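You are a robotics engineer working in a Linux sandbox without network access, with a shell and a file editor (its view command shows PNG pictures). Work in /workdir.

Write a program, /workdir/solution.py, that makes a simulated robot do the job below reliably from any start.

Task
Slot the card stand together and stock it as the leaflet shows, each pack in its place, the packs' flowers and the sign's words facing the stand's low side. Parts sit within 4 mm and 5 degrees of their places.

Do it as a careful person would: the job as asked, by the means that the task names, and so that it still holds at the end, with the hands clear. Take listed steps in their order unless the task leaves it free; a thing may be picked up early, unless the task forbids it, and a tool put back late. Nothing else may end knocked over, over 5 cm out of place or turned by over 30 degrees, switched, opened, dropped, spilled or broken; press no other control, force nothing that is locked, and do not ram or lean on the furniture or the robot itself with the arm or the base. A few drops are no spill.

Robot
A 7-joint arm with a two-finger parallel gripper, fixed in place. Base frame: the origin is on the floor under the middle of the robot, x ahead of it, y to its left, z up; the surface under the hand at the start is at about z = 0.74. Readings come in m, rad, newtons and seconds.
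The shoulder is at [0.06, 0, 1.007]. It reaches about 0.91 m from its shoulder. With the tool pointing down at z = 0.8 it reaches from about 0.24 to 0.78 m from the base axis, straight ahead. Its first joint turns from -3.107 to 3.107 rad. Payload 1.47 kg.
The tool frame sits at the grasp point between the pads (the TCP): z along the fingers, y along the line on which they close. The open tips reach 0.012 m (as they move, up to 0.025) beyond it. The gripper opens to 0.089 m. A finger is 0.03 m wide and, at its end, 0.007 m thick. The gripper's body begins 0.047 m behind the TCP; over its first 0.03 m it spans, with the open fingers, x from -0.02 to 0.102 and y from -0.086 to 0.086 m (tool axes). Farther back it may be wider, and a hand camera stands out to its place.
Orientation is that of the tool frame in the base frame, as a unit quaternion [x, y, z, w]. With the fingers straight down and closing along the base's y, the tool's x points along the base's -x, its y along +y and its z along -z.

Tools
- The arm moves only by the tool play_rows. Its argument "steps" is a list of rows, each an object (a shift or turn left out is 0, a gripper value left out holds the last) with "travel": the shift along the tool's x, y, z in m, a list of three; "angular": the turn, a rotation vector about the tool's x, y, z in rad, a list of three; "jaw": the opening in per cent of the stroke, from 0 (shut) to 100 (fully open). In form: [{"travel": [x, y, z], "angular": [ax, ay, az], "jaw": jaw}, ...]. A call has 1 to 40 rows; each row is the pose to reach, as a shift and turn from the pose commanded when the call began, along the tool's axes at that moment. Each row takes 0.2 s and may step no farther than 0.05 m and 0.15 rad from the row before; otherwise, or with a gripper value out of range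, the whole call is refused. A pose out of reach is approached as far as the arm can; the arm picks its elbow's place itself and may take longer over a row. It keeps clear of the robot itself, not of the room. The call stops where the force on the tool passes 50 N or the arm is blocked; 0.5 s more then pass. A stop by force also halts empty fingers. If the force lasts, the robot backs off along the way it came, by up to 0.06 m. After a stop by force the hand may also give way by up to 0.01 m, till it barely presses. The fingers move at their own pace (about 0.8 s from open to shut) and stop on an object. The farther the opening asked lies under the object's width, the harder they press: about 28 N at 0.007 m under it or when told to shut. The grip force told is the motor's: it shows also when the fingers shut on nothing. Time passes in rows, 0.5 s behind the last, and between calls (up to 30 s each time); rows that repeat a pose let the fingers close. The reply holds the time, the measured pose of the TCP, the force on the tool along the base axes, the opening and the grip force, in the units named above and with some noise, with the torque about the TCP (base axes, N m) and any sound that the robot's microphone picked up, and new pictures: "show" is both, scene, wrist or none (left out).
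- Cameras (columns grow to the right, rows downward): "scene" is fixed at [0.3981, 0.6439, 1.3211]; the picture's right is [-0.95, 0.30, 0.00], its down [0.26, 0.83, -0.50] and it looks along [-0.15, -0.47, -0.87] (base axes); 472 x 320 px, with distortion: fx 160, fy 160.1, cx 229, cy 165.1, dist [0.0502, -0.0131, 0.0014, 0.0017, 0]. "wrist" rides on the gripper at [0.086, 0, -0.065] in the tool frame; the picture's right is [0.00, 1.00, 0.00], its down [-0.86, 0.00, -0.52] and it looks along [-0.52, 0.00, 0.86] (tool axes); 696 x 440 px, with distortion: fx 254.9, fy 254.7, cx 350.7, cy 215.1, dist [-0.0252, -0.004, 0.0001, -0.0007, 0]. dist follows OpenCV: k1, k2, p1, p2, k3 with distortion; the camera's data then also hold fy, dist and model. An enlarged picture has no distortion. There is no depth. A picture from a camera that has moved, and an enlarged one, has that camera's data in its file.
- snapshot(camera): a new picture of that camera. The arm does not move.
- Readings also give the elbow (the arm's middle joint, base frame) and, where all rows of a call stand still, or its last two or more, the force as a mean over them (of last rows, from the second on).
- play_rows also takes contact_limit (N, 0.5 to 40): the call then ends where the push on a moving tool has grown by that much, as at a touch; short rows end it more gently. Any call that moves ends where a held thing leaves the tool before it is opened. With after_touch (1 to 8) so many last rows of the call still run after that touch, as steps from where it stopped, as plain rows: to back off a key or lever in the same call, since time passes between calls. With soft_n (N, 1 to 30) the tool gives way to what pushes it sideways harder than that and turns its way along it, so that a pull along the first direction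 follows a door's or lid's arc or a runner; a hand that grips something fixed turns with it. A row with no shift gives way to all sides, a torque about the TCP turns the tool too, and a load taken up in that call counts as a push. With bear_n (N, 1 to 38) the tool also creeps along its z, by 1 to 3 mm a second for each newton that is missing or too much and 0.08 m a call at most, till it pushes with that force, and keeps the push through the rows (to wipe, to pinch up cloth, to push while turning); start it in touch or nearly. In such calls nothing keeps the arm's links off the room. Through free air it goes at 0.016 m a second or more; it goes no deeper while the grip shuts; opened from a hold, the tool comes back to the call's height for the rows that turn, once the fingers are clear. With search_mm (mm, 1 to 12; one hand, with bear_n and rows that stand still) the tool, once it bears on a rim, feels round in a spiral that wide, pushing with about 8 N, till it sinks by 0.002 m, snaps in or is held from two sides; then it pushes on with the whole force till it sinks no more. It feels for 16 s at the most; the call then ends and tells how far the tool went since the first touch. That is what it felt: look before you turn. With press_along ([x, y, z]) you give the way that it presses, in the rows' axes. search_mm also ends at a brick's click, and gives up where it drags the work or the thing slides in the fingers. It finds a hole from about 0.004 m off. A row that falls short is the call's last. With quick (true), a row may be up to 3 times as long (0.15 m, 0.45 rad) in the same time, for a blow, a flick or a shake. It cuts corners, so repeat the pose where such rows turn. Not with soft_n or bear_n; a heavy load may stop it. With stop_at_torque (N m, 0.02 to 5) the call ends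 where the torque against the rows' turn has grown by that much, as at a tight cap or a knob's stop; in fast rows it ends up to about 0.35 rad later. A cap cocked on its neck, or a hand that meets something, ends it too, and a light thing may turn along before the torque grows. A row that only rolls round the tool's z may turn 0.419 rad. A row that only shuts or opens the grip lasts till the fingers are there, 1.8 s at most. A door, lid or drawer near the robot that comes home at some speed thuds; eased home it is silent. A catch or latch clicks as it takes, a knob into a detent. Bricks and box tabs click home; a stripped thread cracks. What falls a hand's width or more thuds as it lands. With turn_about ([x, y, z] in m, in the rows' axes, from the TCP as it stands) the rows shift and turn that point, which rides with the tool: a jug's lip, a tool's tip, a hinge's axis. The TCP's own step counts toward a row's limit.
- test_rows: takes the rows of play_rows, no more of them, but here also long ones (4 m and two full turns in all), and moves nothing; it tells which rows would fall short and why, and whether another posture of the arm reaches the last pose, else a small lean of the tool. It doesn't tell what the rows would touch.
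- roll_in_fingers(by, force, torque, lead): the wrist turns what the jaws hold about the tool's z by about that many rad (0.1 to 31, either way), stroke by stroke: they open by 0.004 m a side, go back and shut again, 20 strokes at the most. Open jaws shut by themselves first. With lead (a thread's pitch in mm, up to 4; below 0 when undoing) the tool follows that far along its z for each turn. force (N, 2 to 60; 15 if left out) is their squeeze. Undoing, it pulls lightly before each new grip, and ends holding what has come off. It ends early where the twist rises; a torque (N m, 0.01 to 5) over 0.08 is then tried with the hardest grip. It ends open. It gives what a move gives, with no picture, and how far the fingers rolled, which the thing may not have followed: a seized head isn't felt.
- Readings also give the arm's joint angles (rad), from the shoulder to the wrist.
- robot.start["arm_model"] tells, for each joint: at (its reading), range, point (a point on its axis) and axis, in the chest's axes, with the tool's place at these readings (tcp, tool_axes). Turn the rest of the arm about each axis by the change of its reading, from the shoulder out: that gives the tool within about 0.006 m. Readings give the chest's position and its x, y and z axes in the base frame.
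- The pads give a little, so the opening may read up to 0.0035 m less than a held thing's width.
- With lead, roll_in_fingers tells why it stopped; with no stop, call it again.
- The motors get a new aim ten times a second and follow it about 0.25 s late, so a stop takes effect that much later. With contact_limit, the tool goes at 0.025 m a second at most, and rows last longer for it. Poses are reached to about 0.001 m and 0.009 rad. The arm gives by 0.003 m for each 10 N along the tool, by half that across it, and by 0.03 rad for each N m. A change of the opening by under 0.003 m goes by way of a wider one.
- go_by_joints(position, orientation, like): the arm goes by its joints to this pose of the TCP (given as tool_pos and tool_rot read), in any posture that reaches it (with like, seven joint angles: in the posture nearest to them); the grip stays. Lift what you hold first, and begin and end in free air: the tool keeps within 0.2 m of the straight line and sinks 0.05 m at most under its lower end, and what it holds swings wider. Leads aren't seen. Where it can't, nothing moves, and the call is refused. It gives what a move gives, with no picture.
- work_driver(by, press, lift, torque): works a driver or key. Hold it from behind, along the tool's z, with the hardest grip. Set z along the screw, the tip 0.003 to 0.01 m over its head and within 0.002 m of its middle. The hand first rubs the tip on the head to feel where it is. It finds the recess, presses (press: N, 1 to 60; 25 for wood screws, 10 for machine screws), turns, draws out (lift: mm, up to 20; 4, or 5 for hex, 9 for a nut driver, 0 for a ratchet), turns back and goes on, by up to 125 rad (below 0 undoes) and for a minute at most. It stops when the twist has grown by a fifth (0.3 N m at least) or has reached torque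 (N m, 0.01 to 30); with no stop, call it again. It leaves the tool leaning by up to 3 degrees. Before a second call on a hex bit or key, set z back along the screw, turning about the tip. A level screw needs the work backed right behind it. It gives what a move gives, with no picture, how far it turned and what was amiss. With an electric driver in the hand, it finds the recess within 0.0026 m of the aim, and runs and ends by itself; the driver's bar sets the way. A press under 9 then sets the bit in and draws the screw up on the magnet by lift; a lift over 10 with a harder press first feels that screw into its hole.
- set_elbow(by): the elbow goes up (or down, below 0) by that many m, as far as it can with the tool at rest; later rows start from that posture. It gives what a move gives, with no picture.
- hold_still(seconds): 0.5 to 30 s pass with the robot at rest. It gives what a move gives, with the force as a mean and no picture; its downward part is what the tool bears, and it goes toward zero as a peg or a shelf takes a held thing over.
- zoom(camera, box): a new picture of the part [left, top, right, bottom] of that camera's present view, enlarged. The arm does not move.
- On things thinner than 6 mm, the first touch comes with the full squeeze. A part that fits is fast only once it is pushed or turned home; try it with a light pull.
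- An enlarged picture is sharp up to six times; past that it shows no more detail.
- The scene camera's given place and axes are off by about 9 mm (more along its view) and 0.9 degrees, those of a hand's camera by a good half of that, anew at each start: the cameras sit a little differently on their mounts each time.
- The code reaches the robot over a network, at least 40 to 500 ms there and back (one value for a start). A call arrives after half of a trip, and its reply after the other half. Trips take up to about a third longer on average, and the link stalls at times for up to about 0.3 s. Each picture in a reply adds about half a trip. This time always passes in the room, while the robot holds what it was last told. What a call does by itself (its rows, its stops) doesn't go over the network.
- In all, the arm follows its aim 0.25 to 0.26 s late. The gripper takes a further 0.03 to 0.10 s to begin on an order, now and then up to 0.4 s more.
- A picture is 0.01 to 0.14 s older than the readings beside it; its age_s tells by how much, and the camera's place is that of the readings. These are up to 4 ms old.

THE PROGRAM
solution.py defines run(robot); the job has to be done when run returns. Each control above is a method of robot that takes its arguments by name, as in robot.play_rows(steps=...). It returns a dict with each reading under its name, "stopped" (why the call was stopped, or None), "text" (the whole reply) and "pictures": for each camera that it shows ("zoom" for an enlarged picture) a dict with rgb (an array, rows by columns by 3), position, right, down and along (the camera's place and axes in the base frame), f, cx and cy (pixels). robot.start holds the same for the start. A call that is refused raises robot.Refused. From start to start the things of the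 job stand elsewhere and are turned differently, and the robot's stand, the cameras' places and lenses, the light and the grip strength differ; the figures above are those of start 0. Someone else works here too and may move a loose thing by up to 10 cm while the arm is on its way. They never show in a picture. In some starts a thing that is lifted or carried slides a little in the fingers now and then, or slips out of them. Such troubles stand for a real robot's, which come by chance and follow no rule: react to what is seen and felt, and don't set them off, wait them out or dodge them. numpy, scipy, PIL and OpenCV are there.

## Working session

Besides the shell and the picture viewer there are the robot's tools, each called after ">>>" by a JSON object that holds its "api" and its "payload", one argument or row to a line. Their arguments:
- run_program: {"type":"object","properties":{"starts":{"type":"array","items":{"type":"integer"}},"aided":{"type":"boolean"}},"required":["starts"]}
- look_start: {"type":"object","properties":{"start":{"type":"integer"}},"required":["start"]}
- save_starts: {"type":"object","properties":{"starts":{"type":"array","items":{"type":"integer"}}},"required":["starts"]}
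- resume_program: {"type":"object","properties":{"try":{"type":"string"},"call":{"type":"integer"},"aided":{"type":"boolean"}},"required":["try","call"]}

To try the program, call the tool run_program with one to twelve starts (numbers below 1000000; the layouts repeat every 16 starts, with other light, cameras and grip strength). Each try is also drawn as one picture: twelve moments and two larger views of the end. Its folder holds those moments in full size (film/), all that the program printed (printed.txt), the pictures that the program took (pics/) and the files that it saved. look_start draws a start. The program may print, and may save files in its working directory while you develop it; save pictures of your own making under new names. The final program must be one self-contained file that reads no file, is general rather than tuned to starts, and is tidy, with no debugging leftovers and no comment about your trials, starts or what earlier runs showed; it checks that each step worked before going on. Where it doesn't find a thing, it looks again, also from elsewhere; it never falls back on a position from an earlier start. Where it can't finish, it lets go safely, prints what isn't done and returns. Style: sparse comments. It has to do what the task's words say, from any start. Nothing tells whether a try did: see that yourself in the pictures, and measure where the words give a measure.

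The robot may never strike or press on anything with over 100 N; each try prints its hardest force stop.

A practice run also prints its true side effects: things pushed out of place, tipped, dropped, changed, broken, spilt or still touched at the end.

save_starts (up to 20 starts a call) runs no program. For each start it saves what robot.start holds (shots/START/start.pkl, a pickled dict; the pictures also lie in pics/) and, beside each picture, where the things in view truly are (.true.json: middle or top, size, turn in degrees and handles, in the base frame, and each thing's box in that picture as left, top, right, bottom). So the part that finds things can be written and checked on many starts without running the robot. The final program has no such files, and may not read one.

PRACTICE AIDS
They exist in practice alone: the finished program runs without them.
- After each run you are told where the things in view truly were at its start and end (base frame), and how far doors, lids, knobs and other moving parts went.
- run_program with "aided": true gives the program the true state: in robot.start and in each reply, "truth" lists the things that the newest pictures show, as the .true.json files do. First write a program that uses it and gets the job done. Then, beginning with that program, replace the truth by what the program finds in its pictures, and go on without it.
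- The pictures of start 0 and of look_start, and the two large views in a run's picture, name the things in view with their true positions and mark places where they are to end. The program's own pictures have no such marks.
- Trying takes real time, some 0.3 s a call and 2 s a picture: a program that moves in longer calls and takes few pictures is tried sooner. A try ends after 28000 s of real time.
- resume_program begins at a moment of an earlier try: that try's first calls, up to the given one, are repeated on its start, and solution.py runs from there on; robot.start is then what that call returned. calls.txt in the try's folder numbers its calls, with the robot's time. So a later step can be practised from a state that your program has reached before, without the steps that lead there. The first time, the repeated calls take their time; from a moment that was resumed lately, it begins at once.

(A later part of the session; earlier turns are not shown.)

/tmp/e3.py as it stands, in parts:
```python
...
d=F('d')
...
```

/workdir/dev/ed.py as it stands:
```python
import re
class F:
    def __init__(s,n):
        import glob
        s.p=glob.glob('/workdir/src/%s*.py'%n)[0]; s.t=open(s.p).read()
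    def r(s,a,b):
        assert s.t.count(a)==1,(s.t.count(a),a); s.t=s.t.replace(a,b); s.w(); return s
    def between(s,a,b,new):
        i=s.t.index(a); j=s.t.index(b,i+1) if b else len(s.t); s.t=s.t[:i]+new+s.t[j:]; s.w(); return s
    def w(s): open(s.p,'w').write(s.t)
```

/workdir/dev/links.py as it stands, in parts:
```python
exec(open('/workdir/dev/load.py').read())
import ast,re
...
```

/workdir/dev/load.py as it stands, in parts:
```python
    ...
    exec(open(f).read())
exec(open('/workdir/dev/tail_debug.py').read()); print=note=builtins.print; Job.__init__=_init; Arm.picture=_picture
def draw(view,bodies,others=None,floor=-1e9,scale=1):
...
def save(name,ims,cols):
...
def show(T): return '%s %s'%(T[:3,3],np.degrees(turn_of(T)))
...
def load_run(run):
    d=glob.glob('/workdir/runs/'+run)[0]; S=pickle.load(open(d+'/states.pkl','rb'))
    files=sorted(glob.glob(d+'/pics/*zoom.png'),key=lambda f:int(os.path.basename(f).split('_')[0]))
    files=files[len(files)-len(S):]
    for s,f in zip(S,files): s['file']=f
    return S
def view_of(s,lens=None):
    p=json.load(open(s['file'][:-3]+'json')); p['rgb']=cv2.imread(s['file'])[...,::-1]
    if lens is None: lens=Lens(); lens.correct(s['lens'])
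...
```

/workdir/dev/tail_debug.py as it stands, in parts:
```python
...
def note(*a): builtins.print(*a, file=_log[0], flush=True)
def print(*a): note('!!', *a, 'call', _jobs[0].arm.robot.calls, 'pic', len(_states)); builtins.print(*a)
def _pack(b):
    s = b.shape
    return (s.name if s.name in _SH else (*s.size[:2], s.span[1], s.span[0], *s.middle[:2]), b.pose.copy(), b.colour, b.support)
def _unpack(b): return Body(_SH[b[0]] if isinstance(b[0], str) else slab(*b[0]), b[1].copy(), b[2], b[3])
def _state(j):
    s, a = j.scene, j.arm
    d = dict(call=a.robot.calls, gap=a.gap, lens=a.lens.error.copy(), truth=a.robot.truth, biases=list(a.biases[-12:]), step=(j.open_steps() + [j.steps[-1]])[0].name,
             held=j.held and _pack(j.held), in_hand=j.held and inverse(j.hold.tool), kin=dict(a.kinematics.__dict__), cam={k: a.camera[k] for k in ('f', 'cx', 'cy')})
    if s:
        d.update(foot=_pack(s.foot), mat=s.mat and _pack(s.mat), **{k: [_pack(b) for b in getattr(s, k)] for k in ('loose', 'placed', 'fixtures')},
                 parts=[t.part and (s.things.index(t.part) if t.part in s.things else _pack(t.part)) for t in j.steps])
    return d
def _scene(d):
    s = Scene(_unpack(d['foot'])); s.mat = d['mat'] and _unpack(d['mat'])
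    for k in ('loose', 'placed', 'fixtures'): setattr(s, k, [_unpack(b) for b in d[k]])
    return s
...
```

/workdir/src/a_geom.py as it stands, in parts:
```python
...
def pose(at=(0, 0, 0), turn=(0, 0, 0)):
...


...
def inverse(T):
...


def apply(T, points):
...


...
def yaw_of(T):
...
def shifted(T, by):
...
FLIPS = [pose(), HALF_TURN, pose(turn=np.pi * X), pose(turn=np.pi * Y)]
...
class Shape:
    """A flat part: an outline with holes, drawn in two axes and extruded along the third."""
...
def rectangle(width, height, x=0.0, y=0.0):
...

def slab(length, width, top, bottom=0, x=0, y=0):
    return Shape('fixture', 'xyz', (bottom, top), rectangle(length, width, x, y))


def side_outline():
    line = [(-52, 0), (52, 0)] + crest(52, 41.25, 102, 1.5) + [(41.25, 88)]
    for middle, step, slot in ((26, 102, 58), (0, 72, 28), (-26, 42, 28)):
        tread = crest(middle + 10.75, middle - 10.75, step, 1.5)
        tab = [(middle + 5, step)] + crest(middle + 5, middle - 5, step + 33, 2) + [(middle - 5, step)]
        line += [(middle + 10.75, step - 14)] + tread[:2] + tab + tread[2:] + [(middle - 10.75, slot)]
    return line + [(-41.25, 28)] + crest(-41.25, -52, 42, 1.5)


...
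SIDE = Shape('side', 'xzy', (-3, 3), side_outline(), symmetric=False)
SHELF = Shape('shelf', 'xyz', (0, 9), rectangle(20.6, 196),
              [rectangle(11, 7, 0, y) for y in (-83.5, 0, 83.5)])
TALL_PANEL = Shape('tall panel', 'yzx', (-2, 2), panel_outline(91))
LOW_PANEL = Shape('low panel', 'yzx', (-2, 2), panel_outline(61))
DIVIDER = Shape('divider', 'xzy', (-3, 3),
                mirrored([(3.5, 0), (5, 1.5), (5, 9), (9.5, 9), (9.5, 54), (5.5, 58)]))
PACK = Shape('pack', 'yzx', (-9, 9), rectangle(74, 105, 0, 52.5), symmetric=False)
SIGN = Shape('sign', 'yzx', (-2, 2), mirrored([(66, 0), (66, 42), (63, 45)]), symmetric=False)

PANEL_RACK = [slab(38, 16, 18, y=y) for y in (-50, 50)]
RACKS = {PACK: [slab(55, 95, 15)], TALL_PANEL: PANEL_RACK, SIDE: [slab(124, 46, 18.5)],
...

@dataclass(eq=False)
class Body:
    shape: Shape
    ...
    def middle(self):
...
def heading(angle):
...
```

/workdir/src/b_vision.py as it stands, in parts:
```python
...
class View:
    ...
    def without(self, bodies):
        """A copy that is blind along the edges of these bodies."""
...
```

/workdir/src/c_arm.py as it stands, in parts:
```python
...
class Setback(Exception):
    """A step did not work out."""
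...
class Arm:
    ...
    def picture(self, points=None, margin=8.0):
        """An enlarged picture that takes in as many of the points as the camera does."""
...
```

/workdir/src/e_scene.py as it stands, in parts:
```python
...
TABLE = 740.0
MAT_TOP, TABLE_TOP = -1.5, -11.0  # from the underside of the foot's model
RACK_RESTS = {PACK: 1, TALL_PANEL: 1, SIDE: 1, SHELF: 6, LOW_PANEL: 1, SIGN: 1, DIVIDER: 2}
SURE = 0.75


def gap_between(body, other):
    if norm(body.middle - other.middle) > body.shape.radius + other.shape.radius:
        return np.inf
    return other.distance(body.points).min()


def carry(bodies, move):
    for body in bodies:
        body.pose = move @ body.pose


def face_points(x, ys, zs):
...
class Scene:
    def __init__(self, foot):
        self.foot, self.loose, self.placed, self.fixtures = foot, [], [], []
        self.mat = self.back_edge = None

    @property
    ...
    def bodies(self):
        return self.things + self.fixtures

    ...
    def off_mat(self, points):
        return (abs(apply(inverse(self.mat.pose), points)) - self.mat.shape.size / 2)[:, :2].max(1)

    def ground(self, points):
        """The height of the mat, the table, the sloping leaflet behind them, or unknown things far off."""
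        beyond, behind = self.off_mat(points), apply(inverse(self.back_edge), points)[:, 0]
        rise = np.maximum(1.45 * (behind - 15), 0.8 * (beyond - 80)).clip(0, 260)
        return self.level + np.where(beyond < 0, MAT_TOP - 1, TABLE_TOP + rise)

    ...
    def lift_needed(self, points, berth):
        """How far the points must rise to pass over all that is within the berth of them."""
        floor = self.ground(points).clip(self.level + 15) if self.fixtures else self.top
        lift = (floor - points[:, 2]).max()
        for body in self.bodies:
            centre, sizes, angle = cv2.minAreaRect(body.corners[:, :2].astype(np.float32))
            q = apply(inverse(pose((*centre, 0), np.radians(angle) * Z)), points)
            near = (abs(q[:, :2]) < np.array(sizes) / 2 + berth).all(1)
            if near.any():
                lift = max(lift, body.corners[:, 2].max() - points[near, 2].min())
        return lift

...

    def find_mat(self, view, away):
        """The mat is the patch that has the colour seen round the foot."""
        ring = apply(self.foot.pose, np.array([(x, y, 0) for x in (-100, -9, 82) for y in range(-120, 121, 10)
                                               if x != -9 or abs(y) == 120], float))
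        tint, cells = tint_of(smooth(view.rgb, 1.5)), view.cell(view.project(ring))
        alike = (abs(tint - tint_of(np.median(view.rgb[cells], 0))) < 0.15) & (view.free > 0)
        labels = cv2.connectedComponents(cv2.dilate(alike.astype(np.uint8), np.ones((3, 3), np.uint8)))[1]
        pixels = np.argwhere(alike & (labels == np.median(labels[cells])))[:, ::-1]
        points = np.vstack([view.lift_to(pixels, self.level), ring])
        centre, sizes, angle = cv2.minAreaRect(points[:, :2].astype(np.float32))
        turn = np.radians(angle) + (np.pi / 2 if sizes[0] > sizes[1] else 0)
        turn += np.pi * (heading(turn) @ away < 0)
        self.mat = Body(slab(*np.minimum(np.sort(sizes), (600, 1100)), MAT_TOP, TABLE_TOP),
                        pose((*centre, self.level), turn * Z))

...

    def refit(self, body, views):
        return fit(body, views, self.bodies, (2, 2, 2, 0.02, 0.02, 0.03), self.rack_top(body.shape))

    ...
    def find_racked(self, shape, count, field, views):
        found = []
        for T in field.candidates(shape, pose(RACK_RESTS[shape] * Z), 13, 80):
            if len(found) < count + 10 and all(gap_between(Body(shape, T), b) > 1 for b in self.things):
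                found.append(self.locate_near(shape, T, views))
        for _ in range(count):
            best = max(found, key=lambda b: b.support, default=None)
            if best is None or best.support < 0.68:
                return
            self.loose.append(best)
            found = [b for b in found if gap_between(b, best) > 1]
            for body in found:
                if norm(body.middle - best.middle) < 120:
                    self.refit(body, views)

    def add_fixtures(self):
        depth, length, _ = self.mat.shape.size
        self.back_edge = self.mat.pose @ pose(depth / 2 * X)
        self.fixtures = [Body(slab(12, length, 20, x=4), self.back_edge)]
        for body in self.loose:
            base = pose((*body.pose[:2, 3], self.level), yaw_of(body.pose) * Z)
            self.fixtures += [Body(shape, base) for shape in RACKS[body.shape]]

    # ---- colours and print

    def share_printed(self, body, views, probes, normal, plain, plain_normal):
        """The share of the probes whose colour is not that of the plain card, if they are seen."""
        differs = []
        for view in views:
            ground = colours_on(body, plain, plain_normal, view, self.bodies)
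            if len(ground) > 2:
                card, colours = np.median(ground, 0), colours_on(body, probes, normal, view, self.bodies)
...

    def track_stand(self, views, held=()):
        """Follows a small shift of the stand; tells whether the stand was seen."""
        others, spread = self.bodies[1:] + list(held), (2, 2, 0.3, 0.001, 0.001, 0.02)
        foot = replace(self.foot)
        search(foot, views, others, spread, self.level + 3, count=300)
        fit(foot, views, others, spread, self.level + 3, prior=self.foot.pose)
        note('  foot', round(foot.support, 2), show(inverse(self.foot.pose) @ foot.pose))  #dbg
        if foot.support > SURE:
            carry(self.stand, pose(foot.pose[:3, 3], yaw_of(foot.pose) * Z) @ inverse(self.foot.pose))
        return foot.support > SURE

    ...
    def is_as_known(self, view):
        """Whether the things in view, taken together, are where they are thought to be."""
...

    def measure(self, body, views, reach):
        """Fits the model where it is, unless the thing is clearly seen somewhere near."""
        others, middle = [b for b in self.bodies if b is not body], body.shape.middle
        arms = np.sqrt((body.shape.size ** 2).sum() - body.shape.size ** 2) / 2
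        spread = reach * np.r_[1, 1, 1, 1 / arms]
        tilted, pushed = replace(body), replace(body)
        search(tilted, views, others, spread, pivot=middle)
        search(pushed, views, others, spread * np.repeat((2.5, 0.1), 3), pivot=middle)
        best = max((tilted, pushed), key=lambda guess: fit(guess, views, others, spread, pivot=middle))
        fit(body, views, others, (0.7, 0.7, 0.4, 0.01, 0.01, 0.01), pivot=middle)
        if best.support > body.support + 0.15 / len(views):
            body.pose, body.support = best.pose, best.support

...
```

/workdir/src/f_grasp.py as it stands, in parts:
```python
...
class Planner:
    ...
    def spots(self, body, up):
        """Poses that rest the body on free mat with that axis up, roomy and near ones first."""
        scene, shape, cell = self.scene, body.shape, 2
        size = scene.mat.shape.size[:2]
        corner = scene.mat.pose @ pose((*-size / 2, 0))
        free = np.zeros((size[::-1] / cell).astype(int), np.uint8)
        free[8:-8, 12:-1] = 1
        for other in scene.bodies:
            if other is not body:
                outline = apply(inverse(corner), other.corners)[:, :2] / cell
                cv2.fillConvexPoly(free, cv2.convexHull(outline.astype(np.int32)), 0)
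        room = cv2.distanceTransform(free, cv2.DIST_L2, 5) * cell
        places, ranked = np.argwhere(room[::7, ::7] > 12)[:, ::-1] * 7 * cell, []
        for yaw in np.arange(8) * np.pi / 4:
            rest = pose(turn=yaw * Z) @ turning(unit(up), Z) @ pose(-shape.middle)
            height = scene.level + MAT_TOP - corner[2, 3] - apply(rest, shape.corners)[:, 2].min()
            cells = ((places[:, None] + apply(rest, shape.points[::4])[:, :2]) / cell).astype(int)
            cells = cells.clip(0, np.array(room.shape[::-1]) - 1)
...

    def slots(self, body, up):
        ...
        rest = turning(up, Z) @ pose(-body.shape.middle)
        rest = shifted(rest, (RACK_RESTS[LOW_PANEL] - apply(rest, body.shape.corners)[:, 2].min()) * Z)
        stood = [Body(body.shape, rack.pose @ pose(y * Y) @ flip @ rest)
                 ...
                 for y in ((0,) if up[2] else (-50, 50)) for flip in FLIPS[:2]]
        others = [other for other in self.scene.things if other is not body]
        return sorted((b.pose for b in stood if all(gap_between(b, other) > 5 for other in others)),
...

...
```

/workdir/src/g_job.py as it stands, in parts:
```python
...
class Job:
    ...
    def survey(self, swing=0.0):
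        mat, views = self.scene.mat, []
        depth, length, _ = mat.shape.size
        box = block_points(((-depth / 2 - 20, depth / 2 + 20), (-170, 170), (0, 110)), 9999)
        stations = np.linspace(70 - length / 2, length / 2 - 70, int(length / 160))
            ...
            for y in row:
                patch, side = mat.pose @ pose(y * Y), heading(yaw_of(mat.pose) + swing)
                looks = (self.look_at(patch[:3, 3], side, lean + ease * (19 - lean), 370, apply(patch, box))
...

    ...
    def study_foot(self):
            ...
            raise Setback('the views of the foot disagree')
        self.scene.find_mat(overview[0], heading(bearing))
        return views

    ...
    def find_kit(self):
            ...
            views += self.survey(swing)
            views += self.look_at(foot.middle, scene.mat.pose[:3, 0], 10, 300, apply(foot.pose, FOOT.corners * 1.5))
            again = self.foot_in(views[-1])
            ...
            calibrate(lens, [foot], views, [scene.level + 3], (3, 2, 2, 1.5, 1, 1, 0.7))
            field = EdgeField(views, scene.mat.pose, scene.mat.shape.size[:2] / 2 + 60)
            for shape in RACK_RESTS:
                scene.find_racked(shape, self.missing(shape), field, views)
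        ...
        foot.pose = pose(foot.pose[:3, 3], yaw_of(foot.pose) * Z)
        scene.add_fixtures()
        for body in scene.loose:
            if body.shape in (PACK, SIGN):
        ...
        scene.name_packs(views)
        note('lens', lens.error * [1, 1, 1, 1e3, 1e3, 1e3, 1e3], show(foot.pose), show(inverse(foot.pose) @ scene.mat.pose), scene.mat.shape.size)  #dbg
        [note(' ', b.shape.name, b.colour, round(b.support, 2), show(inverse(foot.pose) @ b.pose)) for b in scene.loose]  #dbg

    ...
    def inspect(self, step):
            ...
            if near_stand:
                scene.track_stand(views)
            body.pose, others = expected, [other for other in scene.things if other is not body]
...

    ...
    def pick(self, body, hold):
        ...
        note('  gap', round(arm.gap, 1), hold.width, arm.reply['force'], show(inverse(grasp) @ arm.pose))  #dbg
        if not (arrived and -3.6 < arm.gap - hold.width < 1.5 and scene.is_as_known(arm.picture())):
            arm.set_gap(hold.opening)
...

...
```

```bash
cd /workdir && cat > /tmp/e4.py <<'EOF'
exec(open('/workdir/dev/ed.py').read())
a=F('a')
a.between("def slab(","def side_outline",'''def rack(top, outline, slots=()):
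    return Shape('rack', 'xyz', (MAT_TOP, top), outline, slots)


''')
a.between("PANEL_RACK = ","@dataclass(eq=False)\nclass Body",'''MAT_TOP, TABLE_TOP = -1.5, -11.0  # from the underside of the foot's model
BOARD = Shape('board', 'xyz', (TABLE_TOP, MAT_TOP), rectangle(322, 840, -4))
COMB_SLOTS, COMBS = (13, 50, 87, 124), (230, 330)
COMB = [(138, 18)] + [(x + 2.7 * side, z) for x in COMB_SLOTS[::-1]
                      for side, z in ((1, 18), (1, 1), (-1, 1), (-1, 18))] + [(-1, 18), (-1, MAT_TOP), (138, MAT_TOP)]
RACKS = [rack(20, rectangle(8, 840, 151)),
         rack(14, rectangle(144, 187, 64.8, -319.5),
              [rectangle(20.6, 77, x, y) for x in (9.8, 64.8, 119.8) for y in (-272, -367)]),
         rack(18, rectangle(122, 80, 68, -175), [rectangle(108, 7.5, 68, y) for y in (-152, -198)]),
         rack(12, rectangle(24, 148, -78.2, -339), [rectangle(5.2, 134, -78.2, -339)]),
         rack(10, rectangle(28, 120, -131.2, -195), [rectangle(11.3, 7.3, -131.2, y) for y in (-150, -195, -240)]),
         *(rack(6, rectangle(130, 10, -85, y)) for y in COMBS),
         *(Shape('rack', 'xzy', (y - 8, y + 8), COMB) for y in COMBS)]


''')
e=F('e')
e.between("MAT_TOP, TABLE_TOP =","SURE =",'''# How high a part stands in its rack, and up to where the rack hides it.
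RACKED = {PACK: (1, 16), TALL_PANEL: (1, 19), SIDE: (1, 19), SHELF: (6, 7), LOW_PANEL: (1, 19),
          SIGN: (1, 14), DIVIDER: (2, 12)}
FAR_SHIFTS = np.array([(x, y, 0, 0, 0, turn) for x in range(-120, 121, 6) for y in range(-120, 121, 6)
                       for turn in np.arange(-10, 11) * 0.04])
''')
e.r("SURE = 0.75","SURE, LIKELY = 0.75, 0.62")
e.r("""        self.foot, self.loose, self.placed, self.fixtures = foot, [], [], []
        self.mat = self.back_edge = None
""","""        self.foot, self.loose, self.placed, self.racks = foot, [], [], []
        self.board, self.back_edge = Body(BOARD, foot.pose), None
""")
e.r("return self.things + self.fixtures","return self.things + self.racks")
e.r("(abs(apply(inverse(self.mat.pose), points)) - self.mat.shape.size / 2)","(abs(apply(inverse(self.board.pose), points) - BOARD.middle) - BOARD.size / 2)")
e.r("if self.fixtures else self.top","if self.racks else self.top")
e.r("1.45 * (behind - 15)","1.45 * behind")
e.between("    def find_mat(","    def refit(",'''    def find_board(self, views):
        self.racks = [Body(shape, self.board.pose) for shape in RACKS]
        if not any(self.follow([self.board] + self.racks, views, far=far) for far in (False, True)):
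            raise Setback('the work board was not found')
        self.back_edge = self.board.pose @ pose((BOARD.high[0] + 4) * X)

    def rack_top(self, shape):
        return self.level + RACKED[shape][1]

''')
e.r("pose(RACK_RESTS[shape] * Z)","pose(RACKED[shape][0] * Z)")
e.between("    def add_fixtures","    # ---- colours and print","")
e.between("    def track_stand(","    def measure(self",'''    def follow(self, bodies, views, held=(), far=False):
        """Moves bodies that belong together to where the views show them; tells whether they do."""
        lead, before = bodies[0], bodies[0].pose
        others = [b for b in self.bodies if b is not lead] + list(held)
        spread = np.array((2, 2, 0.3, 0.001, 0.001, 2.5 / lead.shape.radius))

        def adjust(method, riders, *arguments, **options):
            group = replace(lead, riders=tuple(riders))
            method(group, views, *arguments, self.level + 3, **options)
            carry(bodies, pose(group.pose[:3, 3], yaw_of(group.pose) * Z) @ inverse(lead.pose))
            return group.support

        racks = [body for body in bodies if body in self.racks]
        if far:
            adjust(search, bodies[1:], bodies[1:], (4, 4, 0.1, 0, 0, 0.02), count=2000, seeds=FAR_SHIFTS)
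        expected = lead.pose
        adjust(search, racks, others, spread, count=300)
        support = adjust(fit, racks, others, spread, prior=expected)
        note(' ', lead.shape.name, round(support, 2), show(inverse(before) @ lead.pose))  #dbg
        seen = support > (SURE if far else LIKELY)
        if not seen:
            carry(bodies, before @ inverse(lead.pose))
        return seen

    def relocate(self, views, held=()):
        """Finds the stand after a large shift, and the board if that went with it."""
        before, on_board = self.foot.pose, [self.board] + self.racks + self.loose
        if not self.follow(self.stand, views, held, far=True):
            return False
        move = self.foot.pose @ inverse(before)
        carry(on_board, move)
        if not self.follow(on_board, views, held):
            carry(on_board, inverse(move))
        return True

''')
f=F('f')
f.between("        size = scene.mat.shape.size[:2]","        free = np.zeros",'''        size = BOARD.size[:2]
        corner = scene.board.pose @ pose((*BOARD.low[:2], 0))
''')
f.between("        rest = shifted(rest, (RACK_RESTS","        others = [other for other in self.scene.things",'''        rest = shifted(rest, (RACKED[LOW_PANEL][0] - apply(rest, body.shape.corners)[:, 2].min()) * Z)
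        stood = [Body(body.shape, self.scene.board.pose @ pose((x, y, 0)) @ flip @ rest)
                 for x, y, flip in product(COMB_SLOTS, [np.mean(COMBS)] if up[2] else COMBS, FLIPS[:2])]
''')
g=F('g')
g.t=g.t.replace('scene.track_stand(','scene.follow(scene.stand, ').replace('RACK_RESTS','RACKED'); g.w()
g.r("""        mat, views = self.scene.mat, []
        depth, length, _ = mat.shape.size
""","""        board, views = self.scene.board, []
        depth, length, _ = BOARD.size
""")
g.r("mat.pose @ pose(y * Y), heading(yaw_of(mat.pose) + swing)","board.pose @ pose(y * Y), heading(yaw_of(board.pose) + swing)")
g.r("        self.scene.find_mat(overview[0], heading(bearing))\n","        self.scene.board.pose = foot.pose\n        self.scene.find_board(views)\n")
g.r("scene.mat.shape.size[:2] / 2 + 60","BOARD.size[:2] / 2 + 60")
g.r("        scene.add_fixtures()\n","        scene.follow([scene.board] + scene.racks, views)\n")
g.r(", scene.mat.shape.size)  #dbg",")  #dbg")
g.t=g.t.replace('scene.mat.','scene.board.'); g.w()
g.r(" and scene.is_as_known(arm.picture())","")
t=open('/workdir/dev/tail_debug.py').read()
t=t.replace("return (s.name if s.name in _SH else (*s.size[:2], s.span[1], s.span[0], *s.middle[:2]),","return (s.name,")
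t=t.replace("_SH[b[0]] if isinstance(b[0], str) else slab(*b[0])","_SH[b[0]]")
t=t.replace("mat=s.mat and _pack(s.mat), **{k: [_pack(b) for b in getattr(s, k)] for k in ('loose', 'placed', 'fixtures')}","board=s.board.pose, back=s.back_edge, **{k: [_pack(b) for b in getattr(s, k)] for k in ('loose', 'placed')}")
t=t.replace("s.mat = d['mat'] and _unpack(d['mat'])\n    for k in ('loose', 'placed', 'fixtures')","s.board.pose = d['board']; s.back_edge = d['back']; s.racks = [Body(r, d['board']) for r in RACKS]\n    for k in ('loose', 'placed')")
open('/workdir/dev/tail_debug.py','w').write(t)
t=open('/workdir/dev/load.py').read()
t=t.replace("    for s,f in zip(S,files): s['file']=f\n","    for s,f in zip(S,files):\n        s['file']=f\n        if 'board' not in s: s['board']=S[18]['foot'][1]; s['back']=s['board']@pose(161*X)\n")
open('/workdir/dev/load.py','w').write(t)
EOF
python3 /tmp/e4.py; grep -n "mat\b\|fixtures\|slab" src/*.py | grep -v '"""' | head; cat > /tmp/f1.py <<'EOF'
exec(open('/workdir/dev/load.py').read())
ims=[]
for run,I in (('019_start1',range(128,133)),('019_start4',range(236,241)),('019_start10',range(70,75)),('015_start6',range(110,115)),('019_start12',range(219,223))):
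    S=load_run(run); sc=scene_of(S[I[-1]]); V=[view_of(S[i]) for i in I]; t=time.time()
    print([S[i]['who'][-3] for i in I])
    sc.follow([sc.board]+sc.racks,V); sc.follow(sc.stand,V); print(time.time()-t)
    if run in('019_start1','019_start12'):
      for v in V[-2:]:
        b=v.without(sc.bodies+[sc.board]); ims.append((v.rgb*(.5+.5*b.free[...,None])).astype(np.uint8))
save('/tmp/m.png',ims,2)
EOF
python3 /tmp/f1.py
```

```text
src/e_scene.py:56:    def off_mat(self, points):
src/e_scene.py:61:        beyond, behind = self.off_mat(points), apply(inverse(self.back_edge), points)[:, 0]
['rounds_of_views', 'rounds_of_views', 'rounds_of_views', 'rounds_of_views', 'rounds_of_views']
  board 0.96 [-0.06 -0.09  0.15] [0.   0.   0.02]
  foot 0.94 [-0.09  0.07  0.53] [0.   0.   0.05]
0.406235933303833
['rounds_of_views', 'rounds_of_views', 'rounds_of_views', 'rounds_of_views', 'rounds_of_views']
  board 0.97 [-0.3   0.06 -0.32] [0.   0.   0.02]
  foot 0.93 [ 0.8   0.22 -0.76] [ 0.    0.   -0.01]
0.3569767475128174
['rounds_of_views', 'rounds_of_views', 'rounds_of_views', 'rounds_of_views', 'rounds_of_views']
  board 0.9 [ 0.06  0.15 -0.01] [0.   0.   0.02]
  foot 0.94 [ 0.12 -0.09 -0.1 ] [ 0.    0.   -0.05]
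0.3710055351257324
['rounds_of_views', 'rounds_of_views', 'rounds_of_views', 'rounds_of_views', 'rounds_of_views']
  board 0.97 [-0.03 -0.07  0.18] [0. 0. 0.]
  foot 0.81 [0.31 0.18 0.88] [ 0.    0.   -0.15]
0.4064929485321045
['rounds_of_views', 'rounds_of_views', 'rounds_of_views', 'rounds_of_views']
  board 0.96 [-0.24  0.04 -0.24] [ 0.    0.   -0.01]
  foot 0.95 [-0.6   0.11  0.06] [ 0.    0.   -0.07]
0.25037097930908203
```

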